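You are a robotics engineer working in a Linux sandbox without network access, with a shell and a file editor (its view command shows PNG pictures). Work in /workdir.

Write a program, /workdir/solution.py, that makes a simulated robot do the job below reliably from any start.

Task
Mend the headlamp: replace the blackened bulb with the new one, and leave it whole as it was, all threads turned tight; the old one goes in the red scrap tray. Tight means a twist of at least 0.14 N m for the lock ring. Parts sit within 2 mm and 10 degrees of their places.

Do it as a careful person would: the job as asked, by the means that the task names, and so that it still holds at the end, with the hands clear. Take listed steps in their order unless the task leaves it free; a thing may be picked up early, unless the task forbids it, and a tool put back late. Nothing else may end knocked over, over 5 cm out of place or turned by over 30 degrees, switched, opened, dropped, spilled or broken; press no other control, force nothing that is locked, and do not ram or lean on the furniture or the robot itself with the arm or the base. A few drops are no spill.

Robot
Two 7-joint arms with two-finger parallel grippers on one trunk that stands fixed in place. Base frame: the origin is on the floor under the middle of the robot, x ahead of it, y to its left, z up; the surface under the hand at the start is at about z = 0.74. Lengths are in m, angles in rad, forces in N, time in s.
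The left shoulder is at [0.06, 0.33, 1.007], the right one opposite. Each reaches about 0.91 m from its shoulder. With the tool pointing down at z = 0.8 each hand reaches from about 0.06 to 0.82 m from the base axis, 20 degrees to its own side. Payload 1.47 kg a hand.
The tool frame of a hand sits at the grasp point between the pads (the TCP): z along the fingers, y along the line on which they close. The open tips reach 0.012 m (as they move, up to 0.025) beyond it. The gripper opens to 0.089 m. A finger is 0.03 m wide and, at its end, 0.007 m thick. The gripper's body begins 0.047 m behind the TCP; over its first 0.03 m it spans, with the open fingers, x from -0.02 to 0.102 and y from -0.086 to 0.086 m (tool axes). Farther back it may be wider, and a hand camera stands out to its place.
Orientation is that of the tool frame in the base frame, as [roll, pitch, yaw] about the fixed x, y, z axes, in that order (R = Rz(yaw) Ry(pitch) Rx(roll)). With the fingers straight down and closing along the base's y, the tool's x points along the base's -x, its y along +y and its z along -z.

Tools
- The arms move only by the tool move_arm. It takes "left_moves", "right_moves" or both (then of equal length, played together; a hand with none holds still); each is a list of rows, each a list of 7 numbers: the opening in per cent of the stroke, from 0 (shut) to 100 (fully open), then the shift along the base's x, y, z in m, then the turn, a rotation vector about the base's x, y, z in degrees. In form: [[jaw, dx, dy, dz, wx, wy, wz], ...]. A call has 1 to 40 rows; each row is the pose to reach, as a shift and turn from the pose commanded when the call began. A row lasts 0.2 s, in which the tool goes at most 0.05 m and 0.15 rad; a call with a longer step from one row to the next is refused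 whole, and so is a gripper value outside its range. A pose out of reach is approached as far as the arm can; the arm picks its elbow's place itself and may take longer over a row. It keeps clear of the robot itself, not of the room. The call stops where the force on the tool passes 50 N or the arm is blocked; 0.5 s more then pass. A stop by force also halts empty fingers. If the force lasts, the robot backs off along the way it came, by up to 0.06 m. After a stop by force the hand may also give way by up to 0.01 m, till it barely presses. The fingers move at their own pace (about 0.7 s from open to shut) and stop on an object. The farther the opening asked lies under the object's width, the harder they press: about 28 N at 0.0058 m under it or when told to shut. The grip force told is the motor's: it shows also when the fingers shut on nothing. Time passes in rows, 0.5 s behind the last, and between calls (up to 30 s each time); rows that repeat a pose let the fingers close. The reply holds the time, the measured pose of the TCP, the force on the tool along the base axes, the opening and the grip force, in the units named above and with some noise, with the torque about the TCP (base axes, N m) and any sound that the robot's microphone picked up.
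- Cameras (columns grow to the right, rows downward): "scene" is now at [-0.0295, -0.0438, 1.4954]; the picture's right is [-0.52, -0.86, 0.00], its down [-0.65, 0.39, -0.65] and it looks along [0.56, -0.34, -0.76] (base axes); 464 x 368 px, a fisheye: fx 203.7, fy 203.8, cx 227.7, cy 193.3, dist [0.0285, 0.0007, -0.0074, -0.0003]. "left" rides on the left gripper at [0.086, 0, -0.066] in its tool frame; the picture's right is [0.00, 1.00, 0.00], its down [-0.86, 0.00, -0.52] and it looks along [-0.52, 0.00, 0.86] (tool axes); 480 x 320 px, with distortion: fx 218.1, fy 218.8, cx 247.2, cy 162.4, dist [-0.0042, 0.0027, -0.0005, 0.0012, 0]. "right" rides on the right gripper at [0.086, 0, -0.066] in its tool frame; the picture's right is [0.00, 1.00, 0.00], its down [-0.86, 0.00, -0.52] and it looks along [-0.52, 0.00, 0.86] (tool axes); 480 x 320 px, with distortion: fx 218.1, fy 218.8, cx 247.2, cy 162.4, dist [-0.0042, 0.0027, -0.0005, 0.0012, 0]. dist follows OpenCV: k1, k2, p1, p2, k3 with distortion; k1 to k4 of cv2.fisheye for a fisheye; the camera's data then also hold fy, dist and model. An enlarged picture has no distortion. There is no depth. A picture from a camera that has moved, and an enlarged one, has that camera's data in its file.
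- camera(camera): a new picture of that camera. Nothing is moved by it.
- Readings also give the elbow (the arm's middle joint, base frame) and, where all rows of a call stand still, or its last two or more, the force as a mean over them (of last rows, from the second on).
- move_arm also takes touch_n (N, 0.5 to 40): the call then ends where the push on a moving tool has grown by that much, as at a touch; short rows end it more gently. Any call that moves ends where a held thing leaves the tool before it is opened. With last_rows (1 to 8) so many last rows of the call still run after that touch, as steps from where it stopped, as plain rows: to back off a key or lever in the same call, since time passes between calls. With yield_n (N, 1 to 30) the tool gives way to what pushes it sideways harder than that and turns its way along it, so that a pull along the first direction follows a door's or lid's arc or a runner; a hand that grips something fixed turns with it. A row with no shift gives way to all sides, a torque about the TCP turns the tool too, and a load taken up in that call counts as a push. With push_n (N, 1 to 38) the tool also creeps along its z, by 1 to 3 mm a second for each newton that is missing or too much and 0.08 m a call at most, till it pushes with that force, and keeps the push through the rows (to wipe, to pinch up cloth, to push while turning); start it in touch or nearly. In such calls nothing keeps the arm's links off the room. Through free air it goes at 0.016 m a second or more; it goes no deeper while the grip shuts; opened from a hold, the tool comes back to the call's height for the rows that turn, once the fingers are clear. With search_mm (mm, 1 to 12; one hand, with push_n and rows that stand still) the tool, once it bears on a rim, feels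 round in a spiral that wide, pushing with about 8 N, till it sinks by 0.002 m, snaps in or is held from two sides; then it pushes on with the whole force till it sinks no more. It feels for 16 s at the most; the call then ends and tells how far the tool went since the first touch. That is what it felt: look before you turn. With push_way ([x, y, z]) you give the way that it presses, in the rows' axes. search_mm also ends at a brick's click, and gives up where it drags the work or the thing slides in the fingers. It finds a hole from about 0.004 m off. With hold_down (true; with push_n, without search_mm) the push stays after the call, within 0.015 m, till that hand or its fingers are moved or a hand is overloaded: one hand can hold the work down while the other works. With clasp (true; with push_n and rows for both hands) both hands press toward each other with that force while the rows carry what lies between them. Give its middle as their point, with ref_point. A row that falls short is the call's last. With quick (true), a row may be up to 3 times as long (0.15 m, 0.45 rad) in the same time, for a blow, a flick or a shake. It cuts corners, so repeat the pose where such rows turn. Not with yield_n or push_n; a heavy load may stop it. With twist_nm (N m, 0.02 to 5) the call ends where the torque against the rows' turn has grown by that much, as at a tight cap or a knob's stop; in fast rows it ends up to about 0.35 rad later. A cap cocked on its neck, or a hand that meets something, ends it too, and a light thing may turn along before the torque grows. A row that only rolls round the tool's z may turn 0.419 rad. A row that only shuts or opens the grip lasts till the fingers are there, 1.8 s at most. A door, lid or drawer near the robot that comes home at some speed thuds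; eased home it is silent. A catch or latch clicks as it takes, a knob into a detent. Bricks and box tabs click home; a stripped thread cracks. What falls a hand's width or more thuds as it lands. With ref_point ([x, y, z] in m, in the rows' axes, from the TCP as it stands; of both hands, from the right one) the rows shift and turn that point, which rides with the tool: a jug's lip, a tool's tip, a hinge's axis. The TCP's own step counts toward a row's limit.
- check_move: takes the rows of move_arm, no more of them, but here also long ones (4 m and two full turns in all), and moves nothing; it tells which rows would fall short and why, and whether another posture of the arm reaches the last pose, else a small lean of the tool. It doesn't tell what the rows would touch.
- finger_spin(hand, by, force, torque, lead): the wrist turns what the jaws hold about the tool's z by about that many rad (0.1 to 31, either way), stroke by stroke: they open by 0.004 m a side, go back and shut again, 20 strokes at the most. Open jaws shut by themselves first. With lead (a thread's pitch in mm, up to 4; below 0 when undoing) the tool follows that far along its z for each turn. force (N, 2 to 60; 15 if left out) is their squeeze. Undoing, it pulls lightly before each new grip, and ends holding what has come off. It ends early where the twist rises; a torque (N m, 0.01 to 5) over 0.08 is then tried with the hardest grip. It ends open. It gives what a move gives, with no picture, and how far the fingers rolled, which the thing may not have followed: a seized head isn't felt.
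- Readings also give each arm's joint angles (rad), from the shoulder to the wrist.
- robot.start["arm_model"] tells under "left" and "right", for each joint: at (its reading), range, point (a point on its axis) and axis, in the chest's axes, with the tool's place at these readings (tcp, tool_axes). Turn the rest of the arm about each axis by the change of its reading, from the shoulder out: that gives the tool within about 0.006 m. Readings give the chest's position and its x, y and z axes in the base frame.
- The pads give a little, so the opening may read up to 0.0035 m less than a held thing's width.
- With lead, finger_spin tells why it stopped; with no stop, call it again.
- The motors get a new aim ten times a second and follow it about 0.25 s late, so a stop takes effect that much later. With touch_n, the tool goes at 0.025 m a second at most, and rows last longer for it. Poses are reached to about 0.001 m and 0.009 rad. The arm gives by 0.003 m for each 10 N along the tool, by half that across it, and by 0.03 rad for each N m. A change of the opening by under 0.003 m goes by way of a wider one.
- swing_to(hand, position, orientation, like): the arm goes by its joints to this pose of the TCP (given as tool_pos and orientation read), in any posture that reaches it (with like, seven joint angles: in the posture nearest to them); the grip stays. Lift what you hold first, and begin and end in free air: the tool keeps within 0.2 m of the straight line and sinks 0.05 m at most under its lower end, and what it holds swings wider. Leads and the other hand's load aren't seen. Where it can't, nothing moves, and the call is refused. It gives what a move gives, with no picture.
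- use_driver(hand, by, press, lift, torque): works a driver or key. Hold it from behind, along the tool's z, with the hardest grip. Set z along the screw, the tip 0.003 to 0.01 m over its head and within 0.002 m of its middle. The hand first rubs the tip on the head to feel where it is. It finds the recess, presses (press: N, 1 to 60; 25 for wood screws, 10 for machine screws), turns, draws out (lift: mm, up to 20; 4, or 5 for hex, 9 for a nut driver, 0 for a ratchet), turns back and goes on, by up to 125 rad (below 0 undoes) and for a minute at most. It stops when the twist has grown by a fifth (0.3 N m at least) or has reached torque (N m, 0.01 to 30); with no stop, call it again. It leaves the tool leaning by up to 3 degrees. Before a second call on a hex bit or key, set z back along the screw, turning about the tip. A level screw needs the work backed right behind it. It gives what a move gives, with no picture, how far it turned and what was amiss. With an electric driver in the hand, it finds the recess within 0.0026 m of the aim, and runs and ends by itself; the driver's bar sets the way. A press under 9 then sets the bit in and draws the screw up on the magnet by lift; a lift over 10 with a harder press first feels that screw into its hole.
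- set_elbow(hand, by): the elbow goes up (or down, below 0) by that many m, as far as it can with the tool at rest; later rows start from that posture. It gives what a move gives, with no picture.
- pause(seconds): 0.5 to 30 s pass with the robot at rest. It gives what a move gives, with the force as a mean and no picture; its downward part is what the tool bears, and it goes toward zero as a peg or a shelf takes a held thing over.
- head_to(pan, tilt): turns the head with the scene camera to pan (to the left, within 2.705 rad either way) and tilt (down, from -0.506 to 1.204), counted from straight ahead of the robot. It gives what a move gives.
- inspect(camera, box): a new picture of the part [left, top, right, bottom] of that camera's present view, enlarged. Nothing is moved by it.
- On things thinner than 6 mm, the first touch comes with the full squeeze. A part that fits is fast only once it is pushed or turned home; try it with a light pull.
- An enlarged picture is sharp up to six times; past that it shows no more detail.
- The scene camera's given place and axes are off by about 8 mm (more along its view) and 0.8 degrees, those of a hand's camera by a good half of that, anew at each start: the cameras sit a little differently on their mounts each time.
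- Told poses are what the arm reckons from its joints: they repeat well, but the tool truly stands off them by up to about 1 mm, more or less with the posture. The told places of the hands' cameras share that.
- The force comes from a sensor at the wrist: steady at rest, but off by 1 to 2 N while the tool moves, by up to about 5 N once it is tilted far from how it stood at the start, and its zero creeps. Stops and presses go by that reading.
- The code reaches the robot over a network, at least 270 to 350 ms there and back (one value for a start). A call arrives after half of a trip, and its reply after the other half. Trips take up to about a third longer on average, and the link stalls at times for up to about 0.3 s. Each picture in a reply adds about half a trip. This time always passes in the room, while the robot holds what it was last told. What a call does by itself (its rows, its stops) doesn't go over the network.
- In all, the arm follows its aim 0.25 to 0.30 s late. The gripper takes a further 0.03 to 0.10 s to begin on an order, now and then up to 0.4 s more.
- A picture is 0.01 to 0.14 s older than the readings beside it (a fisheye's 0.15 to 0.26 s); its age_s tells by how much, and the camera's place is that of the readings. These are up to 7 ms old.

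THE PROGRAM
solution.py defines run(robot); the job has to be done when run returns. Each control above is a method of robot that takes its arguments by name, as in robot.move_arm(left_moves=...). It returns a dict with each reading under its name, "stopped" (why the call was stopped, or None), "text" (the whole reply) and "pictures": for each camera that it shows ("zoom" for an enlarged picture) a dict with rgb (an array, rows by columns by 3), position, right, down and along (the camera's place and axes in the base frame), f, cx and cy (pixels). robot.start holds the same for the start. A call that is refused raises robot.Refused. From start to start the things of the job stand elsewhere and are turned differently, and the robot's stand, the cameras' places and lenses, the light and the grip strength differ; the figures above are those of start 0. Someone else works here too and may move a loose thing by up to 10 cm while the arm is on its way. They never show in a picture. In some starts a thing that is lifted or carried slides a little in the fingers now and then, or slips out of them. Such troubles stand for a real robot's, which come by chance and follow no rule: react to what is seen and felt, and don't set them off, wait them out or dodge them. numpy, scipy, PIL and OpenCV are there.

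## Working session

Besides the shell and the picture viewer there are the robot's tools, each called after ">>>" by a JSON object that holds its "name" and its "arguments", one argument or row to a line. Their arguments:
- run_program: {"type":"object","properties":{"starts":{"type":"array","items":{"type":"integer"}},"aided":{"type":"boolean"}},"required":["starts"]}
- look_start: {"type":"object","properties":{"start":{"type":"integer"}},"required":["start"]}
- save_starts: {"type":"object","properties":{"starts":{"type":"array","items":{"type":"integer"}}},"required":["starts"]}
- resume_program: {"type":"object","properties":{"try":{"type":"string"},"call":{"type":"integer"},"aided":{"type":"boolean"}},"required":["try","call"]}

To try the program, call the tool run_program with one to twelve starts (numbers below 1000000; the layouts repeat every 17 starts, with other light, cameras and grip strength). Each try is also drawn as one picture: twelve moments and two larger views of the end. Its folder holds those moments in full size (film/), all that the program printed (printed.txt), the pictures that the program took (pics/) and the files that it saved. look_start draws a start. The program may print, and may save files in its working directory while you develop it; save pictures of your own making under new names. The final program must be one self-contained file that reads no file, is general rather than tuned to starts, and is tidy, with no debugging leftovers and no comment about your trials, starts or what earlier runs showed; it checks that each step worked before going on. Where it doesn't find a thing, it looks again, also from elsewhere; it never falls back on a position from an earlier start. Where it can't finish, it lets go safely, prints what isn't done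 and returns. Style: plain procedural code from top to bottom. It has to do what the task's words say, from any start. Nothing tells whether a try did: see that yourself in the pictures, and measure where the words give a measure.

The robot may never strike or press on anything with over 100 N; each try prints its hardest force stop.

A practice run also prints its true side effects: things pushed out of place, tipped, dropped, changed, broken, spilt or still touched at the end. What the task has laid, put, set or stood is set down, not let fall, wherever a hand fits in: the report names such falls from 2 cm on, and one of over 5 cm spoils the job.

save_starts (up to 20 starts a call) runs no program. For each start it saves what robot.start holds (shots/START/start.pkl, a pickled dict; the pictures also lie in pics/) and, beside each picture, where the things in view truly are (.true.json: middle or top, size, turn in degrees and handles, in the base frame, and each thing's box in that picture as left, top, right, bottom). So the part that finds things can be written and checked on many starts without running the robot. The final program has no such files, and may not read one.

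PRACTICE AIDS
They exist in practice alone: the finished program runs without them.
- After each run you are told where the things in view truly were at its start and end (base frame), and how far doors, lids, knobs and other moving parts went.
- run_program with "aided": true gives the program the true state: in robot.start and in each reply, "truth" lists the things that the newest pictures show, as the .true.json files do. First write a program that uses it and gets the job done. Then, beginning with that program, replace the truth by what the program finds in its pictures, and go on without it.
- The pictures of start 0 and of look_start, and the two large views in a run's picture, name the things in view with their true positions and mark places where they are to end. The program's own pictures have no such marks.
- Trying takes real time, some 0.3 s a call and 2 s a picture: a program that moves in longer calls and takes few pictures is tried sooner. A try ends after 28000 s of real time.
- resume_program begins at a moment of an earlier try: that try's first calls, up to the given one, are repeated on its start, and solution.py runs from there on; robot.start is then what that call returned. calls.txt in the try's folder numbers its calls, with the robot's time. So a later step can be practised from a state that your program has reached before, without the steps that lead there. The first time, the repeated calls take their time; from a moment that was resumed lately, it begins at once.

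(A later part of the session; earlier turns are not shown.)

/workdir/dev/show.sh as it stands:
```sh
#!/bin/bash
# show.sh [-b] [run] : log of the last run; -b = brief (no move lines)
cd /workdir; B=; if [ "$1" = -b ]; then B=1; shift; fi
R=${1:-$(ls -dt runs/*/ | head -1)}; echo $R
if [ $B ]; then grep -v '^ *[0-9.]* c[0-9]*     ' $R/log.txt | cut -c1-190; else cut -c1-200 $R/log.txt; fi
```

View /tmp/m.png

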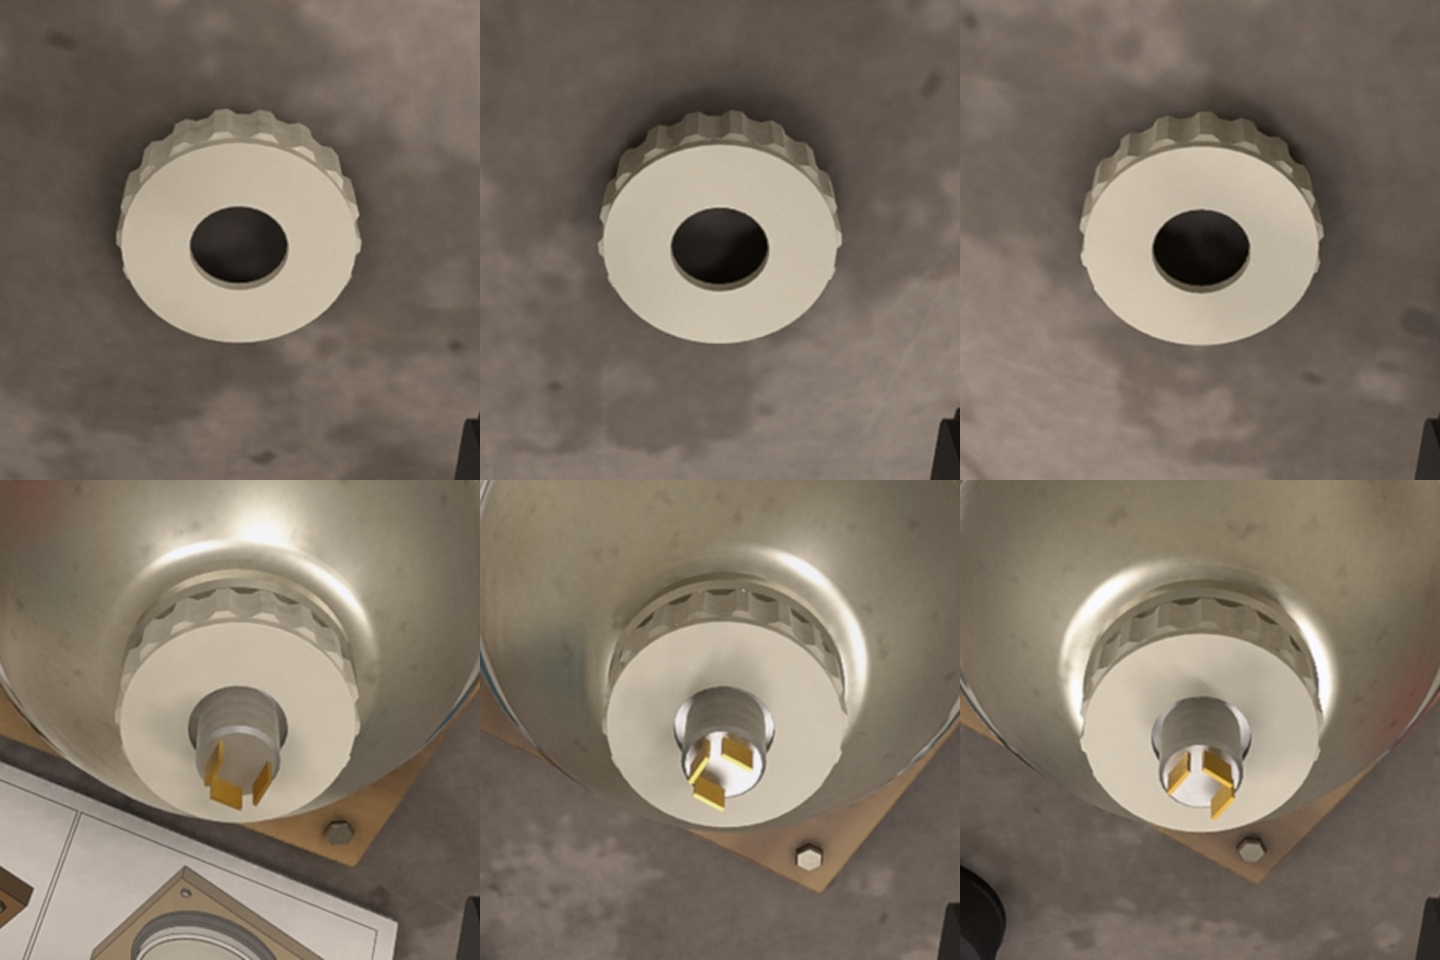

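```bash
cd /workdir && dev/show.sh -b runs/021_start3 | tail -42 | cut -c1-170; dev/show.sh -b runs/021_start0 | cut -c1-150 | head -60
```

```text
 496.7 c204 > find ring
 496.7 c204 > examine ring False
 513.3 c213 LOCATE ring 1 3 [581.9 224.3 774.8] tilt 20.4@88 yaw -0.0 sup 0.02  0.4s
 513.3 c213 LOCATE ring 293 3 [589.2 237.1 733.5] tilt 110.0@86 yaw -0.8 sup 0.05  13.3s
 513.3 c213 > examine ring True
 538.6 c224 LOCATE ring 1 3 [654.5 238.  838.5] tilt 6.4@-64 yaw -0.0 sup 0.04  0.2s
 538.6 c224 LOCATE ring 293 3 [681.9 242.9 829.8] tilt 107.3@-0 yaw -0.2 sup 0.21  13.4s
 557.4 c233 > examine ring True
 579.7 c245 LOCATE ring 1 3 [638.  46. 807.] tilt 0.0@0 yaw 0.0 sup 0.00  0.2s
 579.7 c245 LOCATE ring 293 3 [639.   46.  806.9] tilt 12.0@0 yaw 0.0 sup 0.00  7.7s
 579.7 c245 > examine ring True
 609.9 c258 LOCATE ring 1 3 [709.4  78.4 794.4] tilt 8.8@44 yaw -0.0 sup 0.42  0.2s
 609.9 c258 LOCATE ring 293 3 [713.8  69.1 792.5] tilt 25.3@34 yaw 0.6 sup 0.55  8.3s
 609.9 c258 > plan ring
 609.9 c258 !! plan there is no way to take hold of the ring
 609.9 c258 > recover left
 622.3 c260 > plan ring
 622.3 c260 !! plan there is no way to take hold of the ring
 622.3 c260 > recover left
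 625.6 c262 > plan ring
 625.6 c262 !! plan there is no way to take hold of the ring
 625.6 c262 > recover left
 628.0 c264 > plan ring
 628.0 c264 !! plan there is no way to take hold of the ring
 628.0 c264 > recover left
 630.3 c266 > plan ring
 630.3 c266 !! plan there is no way to take hold of the ring
 630.3 c266 > recover left
 632.6 c268 > plan ring
 632.6 c268 !! plan there is no way to take hold of the ring
 632.6 c268 > recover left
 635.0 c270 > plan ring
 635.0 c270 !! plan there is no way to take hold of the ring
 635.0 c270 !! work_on too many setbacks with the ring
 635.0 c270 > recover left
 644.7 c275 END tray [ 657.5 -215.5  744. ] tilt 0.0@0 yaw 89.9
 644.7 c275 END boot [460.4  59.9 739.2] tilt 0.2@-65 yaw -10.0
 644.7 c275 END lamp [659.9  50.4 853.6] tilt 0.0@0 yaw 179.3
 644.7 c275 END socket [659.9  50.4 853.6] tilt 0.0@0 yaw 179.3
 644.7 c275 END new bulb [659.9  50.7 853. ] tilt 0.2@-83 yaw -178.9
 644.7 c275 END ring [713.8  69.1 792.5] tilt 25.3@34 yaw 9.7
 644.7 c275 END old bulb [ 662.1 -218.7  765.1] tilt 70.6@102 yaw -146.0
runs/021_start0
   9.8 c6 > work_on boot
   9.8 c6 > find boot
   9.8 c12 > examine boot True
  19.1 c15 > finger_offset
  19.1 c15   cal [ 2.2 -3.   1.5] 0.48
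  36.9 c25 LOCATE boot 1 3 [659.6 -50.  832.3] tilt 0.3@32 yaw -0.0 sup 0.67  0.1s
  36.9 c25 > work_on new bulb
  36.9 c25 > find new bulb
  45.3 c33 > examine new bulb True
  66.3 c43 LOCATE body 1 3 [573.3  -8.9 755.9] tilt 2.3@139 yaw -0.0 sup 0.08  0.2s
  66.3 c43 LOCATE bulb 60 3 [572.  -11.  752.1] tilt 1.1@96 yaw -7.5 sup 0.20  6.6s
  66.3 c43 LOCATE body 286 3 [599.7 -24.3 769.7] tilt 80.6@159 yaw 2.7 sup 0.32  12.5s
  66.3 c43 LOCATE bulb 60 3 [598.6 -22.4 769.9] tilt 81.1@162 yaw 33.2 sup 0.12  4.4s
  66.3 c43 > examine new bulb True
  97.3 c49 > finger_offset
  97.3 c49   cal [ 7.4 -4.8 -6.7] 0.44
 103.3 c52 > examine new bulb True
 130.6 c64 LOCATE body 1 3 [871.5  -2.2 799. ] tilt 8.8@88 yaw -0.1 sup 0.01  0.2s
 130.6 c64 LOCATE bulb 60 3 [871.   -7.1 799.7] tilt 8.9@94 yaw 92.6 sup 0.07  7.0s
 130.6 c64 LOCATE body 293 3 [870.3 -18.3 826.6] tilt 99.5@98 yaw 1.8 sup 0.10  14.4s
 130.6 c64 LOCATE bulb 60 3 [868.5 -18.2 827.7] tilt 102.8@97 yaw -22.5 sup 0.09  6.3s
 130.6 c64 > examine new bulb True
 176.1 c75 LOCATE body 1 3 [526.8 -24.8 865.6] tilt 1.0@-40 yaw -0.0 sup 0.04  0.2s
 176.1 c75 LOCATE bulb 60 3 [528.2 -23.4 864.4] tilt 1.3@-60 yaw 137.0 sup 0.07  5.5s
 176.1 c75 LOCATE body 293 3 [535.5 -22.1 853.8] tilt 28.1@-164 yaw 0.3 sup 0.12  11.8s
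 176.1 c75 LOCATE bulb 60 3 [535.  -21.7 854.1] tilt 31.1@-166 yaw 150.8 sup 0.09  5.4s
 176.1 c75 > examine new bulb True
 219.9 c85 LOCATE body 1 3 [575.9  -7.7 757.4] tilt 1.5@4 yaw -0.0 sup 0.11  0.3s
 219.9 c85 LOCATE bulb 60 3 [573.7  -6.3 753.7] tilt 2.7@19 yaw -23.1 sup 0.15  6.6s
 219.9 c85 LOCATE body 273 3 [597.  -15.4 759.9] tilt 69.9@165 yaw -5.7 sup 0.24  12.7s
 219.9 c85 LOCATE bulb 60 3 [598.2 -16.5 759.2] tilt 71.8@162 yaw -7.6 sup 0.19  5.0s
 219.9 c85 > examine new bulb True
 270.4 c98 LOCATE body 1 3 [858.1 -90.4 778.1] tilt 4.6@7 yaw 0.0 sup 0.11  0.2s
 270.4 c98 LOCATE bulb 60 3 [860.5 -92.7 776. ] tilt 4.2@-4 yaw -42.4 sup 0.12  6.3s
 270.4 c98 LOCATE body 293 3 [859.  -64.  809.8] tilt 170.7@-45 yaw 13.5 sup 0.26  16.2s
 270.4 c98 LOCATE bulb 60 3 [856.5 -63.6 809.7] tilt 170.7@-35 yaw 179.2 sup 0.17  10.0s
 270.4 c98 > examine new bulb True
 314.3 c105 LOCATE body 1 2 [834.    6.6 790.7] tilt 2.2@153 yaw 0.0 sup 0.14  0.4s
 314.3 c105 LOCATE bulb 60 2 [833.7   6.  791. ] tilt 0.5@123 yaw 119.6 sup 0.17  6.6s
 314.3 c105 LOCATE body 293 2 [850.   -7.5 813.3] tilt 132.1@44 yaw -4.6 sup 0.37  15.0s
 314.3 c105 LOCATE bulb 60 2 [850.4  -7.3 813.3] tilt 132.5@43 yaw 55.5 sup 0.23  5.4s
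 314.3 c105 > examine new bulb True
 357.6 c118 LOCATE body 1 3 [462.7 -60.9 830.3] tilt 1.6@15 yaw 0.0 sup 0.06  0.2s
 357.6 c118 LOCATE bulb 60 3 [463.2 -58.  829.3] tilt 1.1@74 yaw -79.5 sup 0.06  5.5s
 357.6 c118 LOCATE body 293 3 [438.4 -59.1 871.6] tilt 127.7@4 yaw 6.0 sup 0.10  11.9s
 357.6 c118 LOCATE bulb 60 3 [439.2 -59.9 872.4] tilt 127.0@3 yaw -126.6 sup 0.09  5.1s
 357.6 c118 > examine new bulb True
 402.5 c128 LOCATE body 1 3 [343.1  90.7 734.2] tilt 2.5@172 yaw -0.0 sup 0.18  0.2s
 402.5 c128 LOCATE bulb 60 3 [341.7  91.4 735.7] tilt 2.4@175 yaw -142.5 sup 0.13  4.5s
 402.5 c128 LOCATE body 177 3 [342.4  90.9 764.5] tilt 152.8@-166 yaw 0.6 sup 0.24  7.4s
 402.5 c128 LOCATE bulb 60 3 [342.7  90.8 764.5] tilt 151.8@-166 yaw -31.2 sup 0.15  6.4s
 402.5 c128 > examine new bulb True
 442.9 c141 LOCATE body 1 3 [ 626.8 -266.5  821.4] tilt 3.3@-145 yaw 0.0 sup 0.01  0.2s
 442.9 c141 LOCATE bulb 60 3 [ 627.3 -266.7  821.9] tilt 5.1@-135 yaw -171.1 sup 0.03  4.0s
 442.9 c141 LOCATE body 293 3 [ 610.1 -275.8  843.4] tilt 105.9@-6 yaw -7.3 sup 0.07  13.3s
 442.9 c141 LOCATE bulb 60 3 [ 608.5 -277.7  844.2] tilt 106.3@-5 yaw 125.5 sup 0.08  4.3s
 442.9 c141 > examine new bulb True
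 490.0 c156 LOCATE body 1 3 [691.6 243.1 760.2] tilt 10.7@-73 yaw -0.0 sup 0.08  0.2s
 490.0 c156 LOCATE bulb 60 3 [691.7 240.9 758.9] tilt 10.0@-69 yaw -86.3 sup 0.12  4.5s
```

View /workdir/runs/021_start3/film.png

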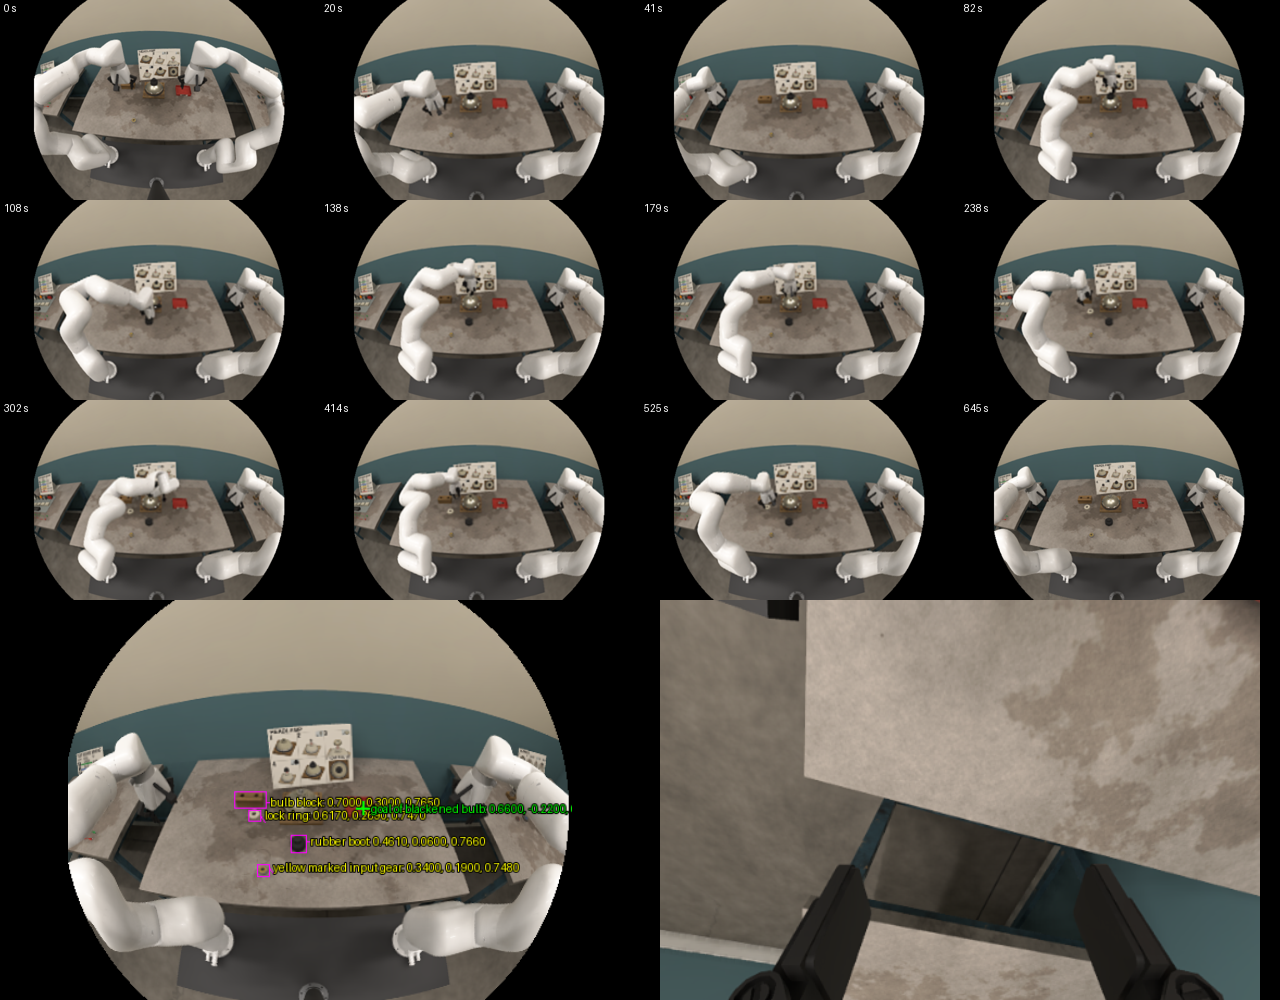

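```bash
cd /workdir && wc -l src/*.py && cat src/a_head.py src/b_arm.py src/c_see.py
```

```text
  110 src/a_head.py
   87 src/b_arm.py
   65 src/c_see.py
  229 src/d_fit.py
  309 src/e_find.py
  455 src/f_work.py
 1255 total
"""Replace the blackened bulb of a headlamp.

The boot is pulled off, the lock ring undone and the old bulb laid in the tray; the new bulb is
seated in its slots, the ring turned tight and the boot pushed home. Parts are located by fitting
their shapes to the edges in the pictures. Poses are 4 x 4 matrices in metres, angles in degrees.
"""
from functools import lru_cache

import cv2
import numpy as np
from scipy.spatial import cKDTree
from scipy.spatial.transform import Rotation

MM = 0.001
TABLE = 0.74
LAMP_HEIGHT = 0.145
PITCH = 2.4 * MM
TIGHT = 0.215

SIDE = {"left": 1, "right": -1}
SHOULDER = {"left": np.array([0.06, 0.33, 1.007]), "right": np.array([0.06, -0.33, 1.007])}
STROKE = 0.0888
MAX_STRETCH = 0.635
HOVER = 0.058
STAND_OFF = 0.04
SLANTS = [0] + [way * slant for slant in (8, 16, 25, 35, 45, 55, 65, 75, 85, 95) for way in (1, -1)]

robot = None
state = {}
things = {}


class Setback(Exception):
    """A step went wrong, and may be tried again."""


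class GiveUp(Exception):
    """The job cannot be carried on."""


# ---------------------------------------------------------------- geometry

def shift(x=0.0, y=0.0, z=0.0):
    pose = np.eye(4)
    pose[:3, 3] = x, y, z
    return pose


def turn(x=0.0, y=0.0, z=0.0):
    """Pose that turns by the rotation vector (x, y, z)."""
    pose = np.eye(4)
    pose[:3, :3] = Rotation.from_rotvec([x, y, z], degrees=True).as_matrix()
    return pose


def inverse(pose):
    return np.linalg.inv(pose)


def place(pose):
    return pose[:3, 3].copy()


def apply(pose, points):
    return np.asarray(points) @ pose[:3, :3].T + pose[:3, 3]


def rotation_vector(pose):
    return Rotation.from_matrix(pose[:3, :3]).as_rotvec(degrees=True)


def bearing(vector):
    return np.degrees(np.arctan2(vector[1], vector[0]))


def wrap(angle):
    return (angle + 180) % 360 - 180


def tilt(pose):
    return np.degrees(np.arccos(np.clip(pose[2, 2], -1, 1)))


def length(vectors):
    return np.linalg.norm(vectors, axis=-1)


def grid(*axes):
    return np.stack(np.meshgrid(*axes, indexing="ij"), -1).reshape(-1, len(axes))


def span(half, step):
    count = int(round(half / step))
    return np.arange(-count, count + 1) * step


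def lean(towards, angle):
    """Turn that tips the vertical by the angle towards a bearing."""
    return turn(z=towards) @ turn(y=angle) @ turn(z=-towards)


def lean_and_yaw(pose):
    """Split an orientation into a lean of its z axis (a rotation vector) after a yaw."""
    leaning = lean(bearing(pose[:3, 2]), tilt(pose))
    return rotation_vector(leaning), bearing((leaning.T @ pose)[:3, 0])


FINGERS_DOWN = turn(y=180)


# ---------------------------------------------------------------- arms

def tool(hand):
    reply = state["reply"]
    pose = shift(*reply[hand + "_tool_pos"])
    pose[:3, :3] = Rotation.from_euler("xyz", reply[hand + "_orientation"]).as_matrix()
    return pose


def reading(hand, name):
    return np.array(state["reply"][hand + "_" + name])


def finger_reach(width):
    """How far the finger tips stand beyond the TCP at this opening."""
    return np.sqrt(0.055 ** 2 - (width / 2 - 0.009) ** 2) - 0.030


def wrist_point(hand, pose):
    along = pose[:3, 2]
    point = place(pose) - 0.247 * along
    outward = point - SHOULDER[hand]
    outward -= (outward @ along) * along
    return point - 0.076 * outward / length(outward)


def stretch(hand, pose):
    return length(wrist_point(hand, pose) - SHOULDER[hand])


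def roll(hand, pose):
    """The hand's roll, 0 to 360; the last joint has its stops where the camera faces the shoulder."""
    yaw = lean_and_yaw(pose @ FINGERS_DOWN)[1]
    return SIDE[hand] * (yaw - bearing(place(pose) - SHOULDER[hand])) % 360


def in_reach(hand, pose, spare=0.0):
    margin = 18 + 0.4 * tilt(pose @ FINGERS_DOWN)
    return stretch(hand, pose) < MAX_STRETCH + spare and margin < roll(hand, pose) < 360 - margin


def hand_pose(hand, point, rolled, leaning=0.0):
    """Tool pose at a point, with this roll, and the wrist leaning back towards the shoulder."""
    outward = bearing(point - SHOULDER[hand])
    return shift(*point) @ lean(outward, -leaning) @ turn(z=outward + SIDE[hand] * rolled) @ FINGERS_DOWN


def between(hand, start, goal, step, joint=None):
    """Poses on the straight way from start to goal, rolling the way that avoids the last joint's stops."""
    joint = roll(hand, start) - 180 if joint is None else joint
    rolling = roll(hand, goal) - roll(hand, start)
    rolling -= 360 * round((joint + rolling + 180 - roll(hand, goal)) / 360)
    swinging = wrap(bearing(place(goal) - SHOULDER[hand]) - bearing(place(start) - SHOULDER[hand]))
    yawing = SIDE[hand] * rolling + swinging
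    lean_0, yaw_0 = lean_and_yaw(start @ FINGERS_DOWN)
    leaning = lean_and_yaw(goal @ FINGERS_DOWN)[0] - lean_0
    way = place(goal) - place(start)
    count = int(max(length(way) / step, (length(leaning) + abs(yawing)) / 7)) + 1
    return [shift(*place(start) + part * way) @ turn(*lean_0 + part * leaning) @ turn(z=yaw_0 + part * yawing)
            @ FINGERS_DOWN for part in np.arange(1, count + 1) / count]


def play(hand, poses, **options):
    """Move through the poses with the present opening. Returns why the arm stopped short, if it did."""
    opening = float(np.clip(100 * state["opening"][hand] / STROKE, 0, 100))
    start = tool(hand)
    for first in range(0, len(poses), 40):
        part = poses[first:first + 40]
        rows = [[opening, *(place(pose) - place(start)).tolist(), *rotation_vector(pose @ inverse(start)).tolist()]
                for pose in part]
        state["reply"] = robot.move_arm(**{hand + "_moves": rows}, **options)
        if state["held"] and reading(hand, "width") < PARTS[state["held"]]["width"] - 6 * MM:
            raise Setback(f"the {state['held']} has slipped out of the fingers")
        if state["reply"]["stopped"]:
            return state["reply"]["stopped"]
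        start = part[-1]
    return None


def move(hand, goal, step=0.03, **options):
    poses = between(hand, tool(hand), goal, step, np.degrees(reading(hand, "joint angles")[6]))
    return play(hand, poses + poses[-1:] * 2, **options)


def set_opening(hand, width):
    state["opening"][hand] = width
    play(hand, [tool(hand)] * 2)
# ---------------------------------------------------------------- pictures

def told_camera(picture):
    pose = shift(*picture["position"])
    axes = np.c_[picture["right"], picture["down"], picture["along"]]
    pose[:3, :3] = Rotation.from_matrix(axes).as_matrix()
    return pose


def make_view(picture, camera):
    """An enlarged picture with its camera's pose, ready for measuring."""
    tones = cv2.GaussianBlur(16 * np.sqrt(picture["rgb"].astype(np.float32)), (0, 0), 1.0)
    return {"camera": camera, "f": picture["f"], "centre": np.array([picture["cx"], picture["cy"]]),
            "rgb": picture["rgb"], "tones": tones, "gradients": {}}


def project(view, points):
    local = (np.asarray(points) - view["camera"][:3, 3]) @ view["camera"][:3, :3]
    return view["centre"] + view["f"] * local[..., :2] / np.maximum(local[..., 2:], 1e-3)


def on_level(view, pixels, height):
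    """Where the rays through these pixels meet a level plane."""
    flat = (np.atleast_2d(pixels) - view["centre"]) / view["f"]
    rays = np.c_[flat, np.ones(len(flat))] @ view["camera"][:3, :3].T
    return place(view["camera"]) + rays * (height - view["camera"][2, 3]) / np.minimum(rays[:, 2:], -1e-3)


def sample(image, pixels):
    flat = pixels.reshape(-1, 2).astype(np.float32)
    padded = np.resize(flat, (len(flat) // 1024 + 1, 1024, 2))
    values = cv2.remap(image, padded, None, cv2.INTER_LINEAR).reshape(-1, *image.shape[2:])
    return values[:len(flat)].reshape(*pixels.shape[:-1], *image.shape[2:])


def in_picture(view, pixels):
    return ((pixels > 3) & (pixels < np.array(view["rgb"].shape[1::-1]) - 4)).all(-1)


def hand_view(hand, point, half):
    """Enlarged picture by a hand's camera of what lies within `half` of a point."""
    lens = state["lens"][hand]
    camera = tool(hand) @ state["mount"][hand]
    local = apply(inverse(camera), point)
    size = np.array(lens["rgb"].shape[1::-1])
    extent = size / 2 * min(1.0, 2 * half * lens["f"] / local[2] / size[1])
    middle = np.clip([lens["cx"], lens["cy"]] + lens["f"] * local[:2] / local[2], extent, size - extent)
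    box = np.r_[middle - extent, middle + extent].round().astype(int).tolist()
    return make_view(robot.inspect(camera=hand, box=box)["pictures"]["zoom"], camera)


def head_view(point, zoom):
    """Enlarged picture by the head's camera round a point."""
    lens = state["lens"]["scene"]
    local = apply(inverse(told_camera(lens)), point)
    off_axis = np.arctan2(length(local[:2]), local[2])
    size = np.array(lens["rgb"].shape[1::-1])
    extent = size / 2 / zoom
    middle = [lens["cx"], lens["cy"]] + lens["f"] * off_axis * local[:2] / length(local[:2])
    middle = np.clip(middle, extent, size - extent)
    box = np.r_[middle - extent, middle + extent].round().astype(int).tolist()
    picture = robot.inspect(camera="scene", box=box)["pictures"]["zoom"]
    return make_view(picture, told_camera(picture))
```

```bash
cd /workdir && cat src/d_fit.py
```

```text
# ---------------------------------------------------------------- shapes

def line(start, end, count):
    """Points along a straight edge, each with the edge's direction."""
    start, end = np.array(start, float), np.array(end, float)
    points = start + (np.arange(count)[:, None] + 0.5) / count * (end - start)
    return np.c_[points, np.tile((end - start) / length(end - start), (count, 1))]


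def circle(radius, height, count=48):
    angle = (np.arange(count) + 0.5) * 2 * np.pi / count
    x, y, zero = np.cos(angle), np.sin(angle), np.zeros(count)
    return np.c_[radius * x, radius * y, zero + height, -y, x, zero]


def carry(pose, edges):
    return np.c_[apply(pose, edges[:, :3]), edges[:, 3:] @ pose[:3, :3].T]


def box_edges(low, high, count):
    corners = grid(*zip(low, high))
    return np.vstack([line(a, b, count) for a in corners for b in corners
                      if (a != b).sum() == 1 and (b - a).sum() > 1.0])


def box_points(low, high):
    return grid(*[np.linspace(a, b, int(np.sqrt(b - a) / 2) + 2) for a, b in zip(low, high)])


def box_distance(points, low, high):
    beyond = np.maximum(np.array(low) - points, points - np.array(high))
    return length(np.maximum(beyond, 0)) + np.minimum(beyond.max(-1), 0)


def solid(profile=(), rings=(), sides=(), boxes=(), slots=(), count=4):
    """A shape, given in mm: a turned profile of (radius, height), with boxes added and slots cut.

    Rings and sides number the profile's corners and stretches that show as edges. A box is
    (bearing, low corner, high corner), a slot (bearing, half width, depth).
    """
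    shape = {"boxes": boxes, "slots": slots, "sides": [profile[k] + profile[k + 1] for k in sides], "field": None}
    if profile:
        corners = np.array(profile, float)
        shape["bottom"] = corners[:, 1].min() - 40
        cells = ((np.vstack([corners, corners[::-1] * [-1, 1]]) - [0, shape["bottom"]]) * 10).round().astype(np.int32)
        filled = cv2.fillPoly(np.zeros(cells.max(0)[::-1] + 400, np.uint8), [cells], 1)
        outer, inner = (cv2.distanceTransform(mask, cv2.DIST_L2, 5) for mask in (1 - filled, filled))
        shape["field"] = (outer - inner + filled) / 10
    edges = [np.zeros((0, 6))] + [circle(*profile[k]) for k in rings]
    edges += [carry(turn(z=angle), box_edges(low, high, count)) for angle, low, high in boxes]
    edges += [carry(turn(z=angle), line([16, y, z], [21.5, y, z], 6))
              for angle, half, depth in slots for y in (-half, half) for z in (0, -depth)]
    edges = np.vstack(edges)
    shape["edges"] = edges[abs(distance(shape, edges[:, :3] * MM)) < 0.2 * MM] * [MM, MM, MM, 1, 1, 1]
    shape["points"] = MM * np.vstack([circle(*corner, 12)[:, :3] for corner in profile]
                                     + [apply(turn(z=angle), box_points(low, high)) for angle, low, high in boxes])
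    return shape


def distance(shape, points):
    """Signed distance of points, given in the shape's frame, from its surface."""
    points = points / MM
    result = np.full(points.shape[:-1], 1000.0)
    if shape["field"] is not None:
        rows, columns = shape["field"].shape
        row = np.clip((points[..., 2] - shape["bottom"]) * 10 + 0.5, 0, rows - 1).astype(int)
        column = np.minimum(length(points[..., :2]) * 10 + 0.5, columns - 1).astype(int)
        result = shape["field"][row, column]
    for angle, low, high in shape["boxes"]:
        result = np.minimum(result, box_distance(points @ turn(z=angle)[:3, :3], low, high))
    for angle, half, depth in shape["slots"]:
        result = np.maximum(result, -box_distance(points @ turn(z=angle)[:3, :3], (0, -half, -depth), (99, half, 99)))
    return result * MM


def outline(shape, pose, view, others=()):
    """The edges of a shape, in its own frame, that a camera sees past it and past other shapes."""
    eye = apply(inverse(pose), place(view["camera"]))
    edges = [shape["edges"]]
    for r0, z0, r1, z1 in np.array(shape["sides"]).reshape(-1, 4) * MM:
        grazing = np.degrees(np.arccos(np.clip((r0 + (r1 - r0) * (eye[2] - z0) / (z1 - z0)) / length(eye[:2]), -1, 1)))
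        edges += [carry(turn(z=bearing(eye) + way * grazing), line([r0, 0, z0], [r1, 0, z1], 10)) for way in (1, -1)]
    edges = np.vstack(edges)
    rays = eye - edges[:, :3]
    steps = 0.5 * MM * 1.22 ** np.arange(26)
    passed = edges[:, None, :3] + steps[:, None] * (rays / length(rays)[:, None])[:, None]
    seen = distance(shape, passed).min(1) > -0.2 * MM
    for other, other_pose in others:
        seen &= distance(other, apply(inverse(other_pose) @ pose, passed)).min(1) > -0.2 * MM
    return edges[seen]


BULB_PROFILE = [(0, 17.75), (7.95, 17.75), (8.95, 16.75), (8.95, 0), (14.8, 0), (14.8, -3.25), (10.9, -3.25),
                (9.45, -12.3), (8, -12.3), (8, -38), (5.5, -44), (0, -46)]
TABS = [(0, 4.0), (112, 3.0), (-112, 3.0)]
BULB_BODY = solid(BULB_PROFILE, rings=(2, 3, 4, 5, 7), sides=(2, 6, 8))
BULB = solid(BULB_PROFILE, rings=(2, 3, 4, 5, 7), sides=(2, 6, 8),
             boxes=[(angle, (14.3, -half, -3.25), (20.5, half, 0)) for angle, half in TABS]
             + [(angle, (5.2, -3.5, 17.75), (6.0, 3.5, 24.75)) for angle in (180, 90, -90)])
SOCKET = solid([(11.4, -30), (11.4, -3.78), (15.4, -3.78), (15.4, 0), (22, 0), (22, -14.3), (27.5, -14.3),
                (27.5, -21.5), (27.5, -30)], rings=(1, 3, 4, 6), sides=(4,),
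               slots=[(angle, half + 0.5, 3.78) for angle, half in TABS])
RING = solid([(11.1, -3), (11.1, 0), (26.4, 0), (27, -1), (27, -15.2), (22.5, -15.2), (22.5, -3)],
             rings=(1, 2, 4), sides=(3,))
BOOT = solid([(0, 51.5), (15.5, 51.5), (15, 49), (15, 34), (31.5, 27), (31.5, 4), (32.4, 4), (32.4, 0), (0, 0)],
             rings=(1, 4, 7), sides=(2, 4))
LAMP = solid([(0, -20.7), (28, -20.7), (48.6, -30.7), (61, -41.7), (79, -69.7), (79, -86.7), (84.5, -86.7),
              (84.5, -96.7), (0, -96.7)], rings=(6,), boxes=[(0, (-95, -95, -113.7), (95, 95, -96.7))], count=16)
TRAY = solid(boxes=[(angle, (half - 4, -across, 0), (half, across, 26))
                    for angle, half, across in ((0, 70, 55), (90, 55, 70), (180, 70, 55), (270, 55, 70))])
FINGER_EDGES = np.vstack([line(np.multiply(a, [1, way, 1]) * MM, np.multiply(b, [1, way, 1]) * MM, 12)
                          for way in (1, -1) for a, b in [
                              ((-8.97, 43.85, 9.83), (9.02, 44.11, 10.34)),
                              ((-13.61, 44.1, 3.47), (-14.68, 44.54, -21.49)),
                              ((16.21, 51.23, 7.48), (15.92, 51.45, -1.52)),
                              ((15.58, 47.4, 10.29), (15.56, 49.9, 10.31)),
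                              ((8.02, 58.28, -4.51), (8.05, 58.37, -21.5))]])


@lru_cache
def gripper(width, fingers_only=False):
    """The hand's shape in the tool frame, at an opening given in mm."""
    pad, tip = width / 2, finger_reach(width * MM) / MM
    finger = [((-10, pad, tip - 5), (10, pad + 8, tip)), ((-15.5, pad, tip - 40), (15.5, pad + 13.5, tip - 6))]
    body = [((-16, 0, -47), (16, pad + 42, tip - 45)), ((-36, 0, -150), (36, 62, -47))]
    boxes = [(angle, *box) for angle in (0, 180) for box in finger + ([] if fingers_only else body)]
    return solid(boxes=boxes + ([] if fingers_only else [(0, (36, -24, -100), (104, 24, -47))]))


# ---------------------------------------------------------------- fitting shapes to pictures

def project_edges(view, points, directions):
    """Pixels of edge points, and the unit normals of the edges in the picture."""
    pixels = project(view, points)
    along = project(view, points + 0.1 * MM * directions) - pixels
    return pixels, along[..., ::-1] * [1, -1] / (length(along)[..., None] + 1e-9)


def edge_support(view, points, directions, blur, contrast=12):
    """For each edge point, -1 to 1: how well the picture has an edge of that direction there."""
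    if blur not in view["gradients"]:
        tones = cv2.GaussianBlur(view["tones"], (0, 0), blur)
        gx, gy = cv2.Sobel(tones, -1, 1, 0) / 8, cv2.Sobel(tones, -1, 0, 1) / 8
        tensor = np.dstack([(gx * gx).mean(2), (gx * gy).mean(2), (gy * gy).mean(2)])
        view["gradients"][blur] = tensor * np.float32(2 * np.pi * (1 + blur ** 2))
    pixels, normals = project_edges(view, points, directions)
    xx, xy, yy = np.moveaxis(sample(view["gradients"][blur], pixels), -1, 0)
    across = xx * normals[..., 0] ** 2 + 2 * xy * normals[..., 0] * normals[..., 1] + yy * normals[..., 1] ** 2
    return np.tanh((np.sqrt(np.maximum(across, 0)) - np.sqrt(np.maximum(xx + yy - across, 0))) / contrast)


def match(edges, view, half, step, blur, contrast=12):
    """The shift across the line of sight at which a picture supports the edges best, and that support."""
    shifts = grid(span(half, step), span(half, step), [0]) @ view["camera"][:3, :3].T
    scores = edge_support(view, edges[:, :3] + shifts[:, None], edges[:, 3:], blur, contrast).sum(1) / (len(edges) + 1)
    return shifts[scores.argmax()], scores.max()


def nearest_edges(view, edges, reach):
    """For each edge point, the picture's likeliest edge within `reach` pixels across it."""
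    pixels, normals = project_edges(view, edges[:, :3], edges[:, 3:])
    offsets = span(reach + 1, 0.5)
    across = pixels[:, None] + offsets[:, None] * normals[:, None]
    tones = sum(sample(view["tones"], across + way * normals[:, None, ::-1] * [1, -1]) for way in (-1.5, 0, 1.5)) / 3
    slope = length(tones[:, 2:] - tones[:, :-2])
    before, at, after = slope[:, :-2], slope[:, 1:-1], slope[:, 2:]
    merit = np.sqrt(at) * np.exp(-0.5 * (offsets[2:-2] / reach) ** 2) * (at >= before) * (at >= after)
    best = np.arange(len(edges)), merit.argmax(1)
    offset = offsets[2:-2][best[1]] + 0.25 * (before - after)[best] / np.minimum((before - 2 * at + after)[best], -1e-6)
    found = (merit[best] > 0) & (at[best] > 2) & in_picture(view, pixels)
    return (pixels + offset[:, None] * normals)[found], normals[found], found


def fit(edges_of, pose, views, shifts, slack, wobble=0.4):
    """Refine a pose till its edges lie on those in the pictures. Returns it with its support.

    The slack is how far the pose may well be off: along the base's axes in mm, then about its own. Each
    picture has a small shift of its own, as the arm stands a little off its reading in each posture.
    """
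    def varied(change):
        return shift(*(change[:3] + change[6:]) * MM) @ pose @ turn(*change[3:6])

    change = np.r_[np.zeros(6), np.ravel(shifts) / MM]
    stiffness = 1 / np.r_[slack, np.full(3 * len(views), wobble)] ** 2
    parts = [np.r_[0:6, 6 + 3 * k:9 + 3 * k] for k in range(len(views))]
    for reach in (6, 4, 3, 2):
        edges = [edges_of(varied(change[part]), view) for view, part in zip(views, parts)]
        matches = [nearest_edges(view, carry(varied(change[part]), own), reach)
                   for view, part, own in zip(views, parts, edges)]
        for _ in range(3):
            curvature, gradient = np.diag(stiffness), stiffness * change
            for view, part, own, (pixels, normals, found) in zip(views, parts, edges, matches):
                misses = np.array([((project(view, apply(varied(trial), own[found, :3])) - pixels) * normals).sum(1)
                                   for trial in change[part] + 0.01 * np.eye(10, 9, -1)])
                slopes = (misses[1:] - misses[0]) / 0.01
                weighted = 0.5 * slopes / (1 + (misses[0] / max(0.7, reach / 4)) ** 2)
                curvature[np.ix_(part, part)] += weighted @ slopes.T
                gradient[part] += weighted @ misses[0]
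            change -= np.linalg.solve(curvature, gradient)
    scores = [match(carry(varied(change[part]), own), view, 0, 1, 0.5)[1] for view, part, own in zip(views, parts, edges)]
    return varied(np.r_[change[:6], 0, 0, 0]), np.mean(scores)


def locate(shape, guesses, views, half, slack, others=()):
    """Search the pictures round each guessed pose, and refine the likeliest. Returns pose and support."""
    def edges_of(pose, view):
        return outline(shape, pose, view, others)

    pixel = length(place(guesses[0]) - place(views[0]["camera"])) / views[0]["f"]
    blur = max(1.5, round(half / 10 / pixel))
    trials = [(guess, [match(carry(guess, edges_of(guess, view)), view, half, 1.3 * blur * pixel, blur)
                       for view in views]) for guess in guesses]
    trials.sort(key=lambda trial: -sum(score for _, score in trial[1]))
    return max((fit(edges_of, guess, views, [moved for moved, _ in matches], slack) for guess, matches in trials[:5]),
               key=lambda result: result[1])


def finger_offset(views):
    """Where the open fingers seem to be in the tool frame, in pictures by a camera at its told place."""
    camera = views[0]["camera"]
    shifts = grid(*[span(16 * MM, 1.4 * MM)] * 3)
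    scores = sum(edge_support(view, FINGER_EDGES[:, :3] + shifts[:, None], FINGER_EDGES[:, 3:], 3, 60).sum(1)
                 for view in views)
    edges = carry(inverse(camera), FINGER_EDGES)
    pose, score = fit(lambda pose, view: edges, shift(*shifts[scores.argmax()]) @ camera, views,
                      np.zeros((len(views), 3)), [9, 9, 9, 0.6, 0.6, 0.6], wobble=0.01)
    return pose @ inverse(camera), score
```

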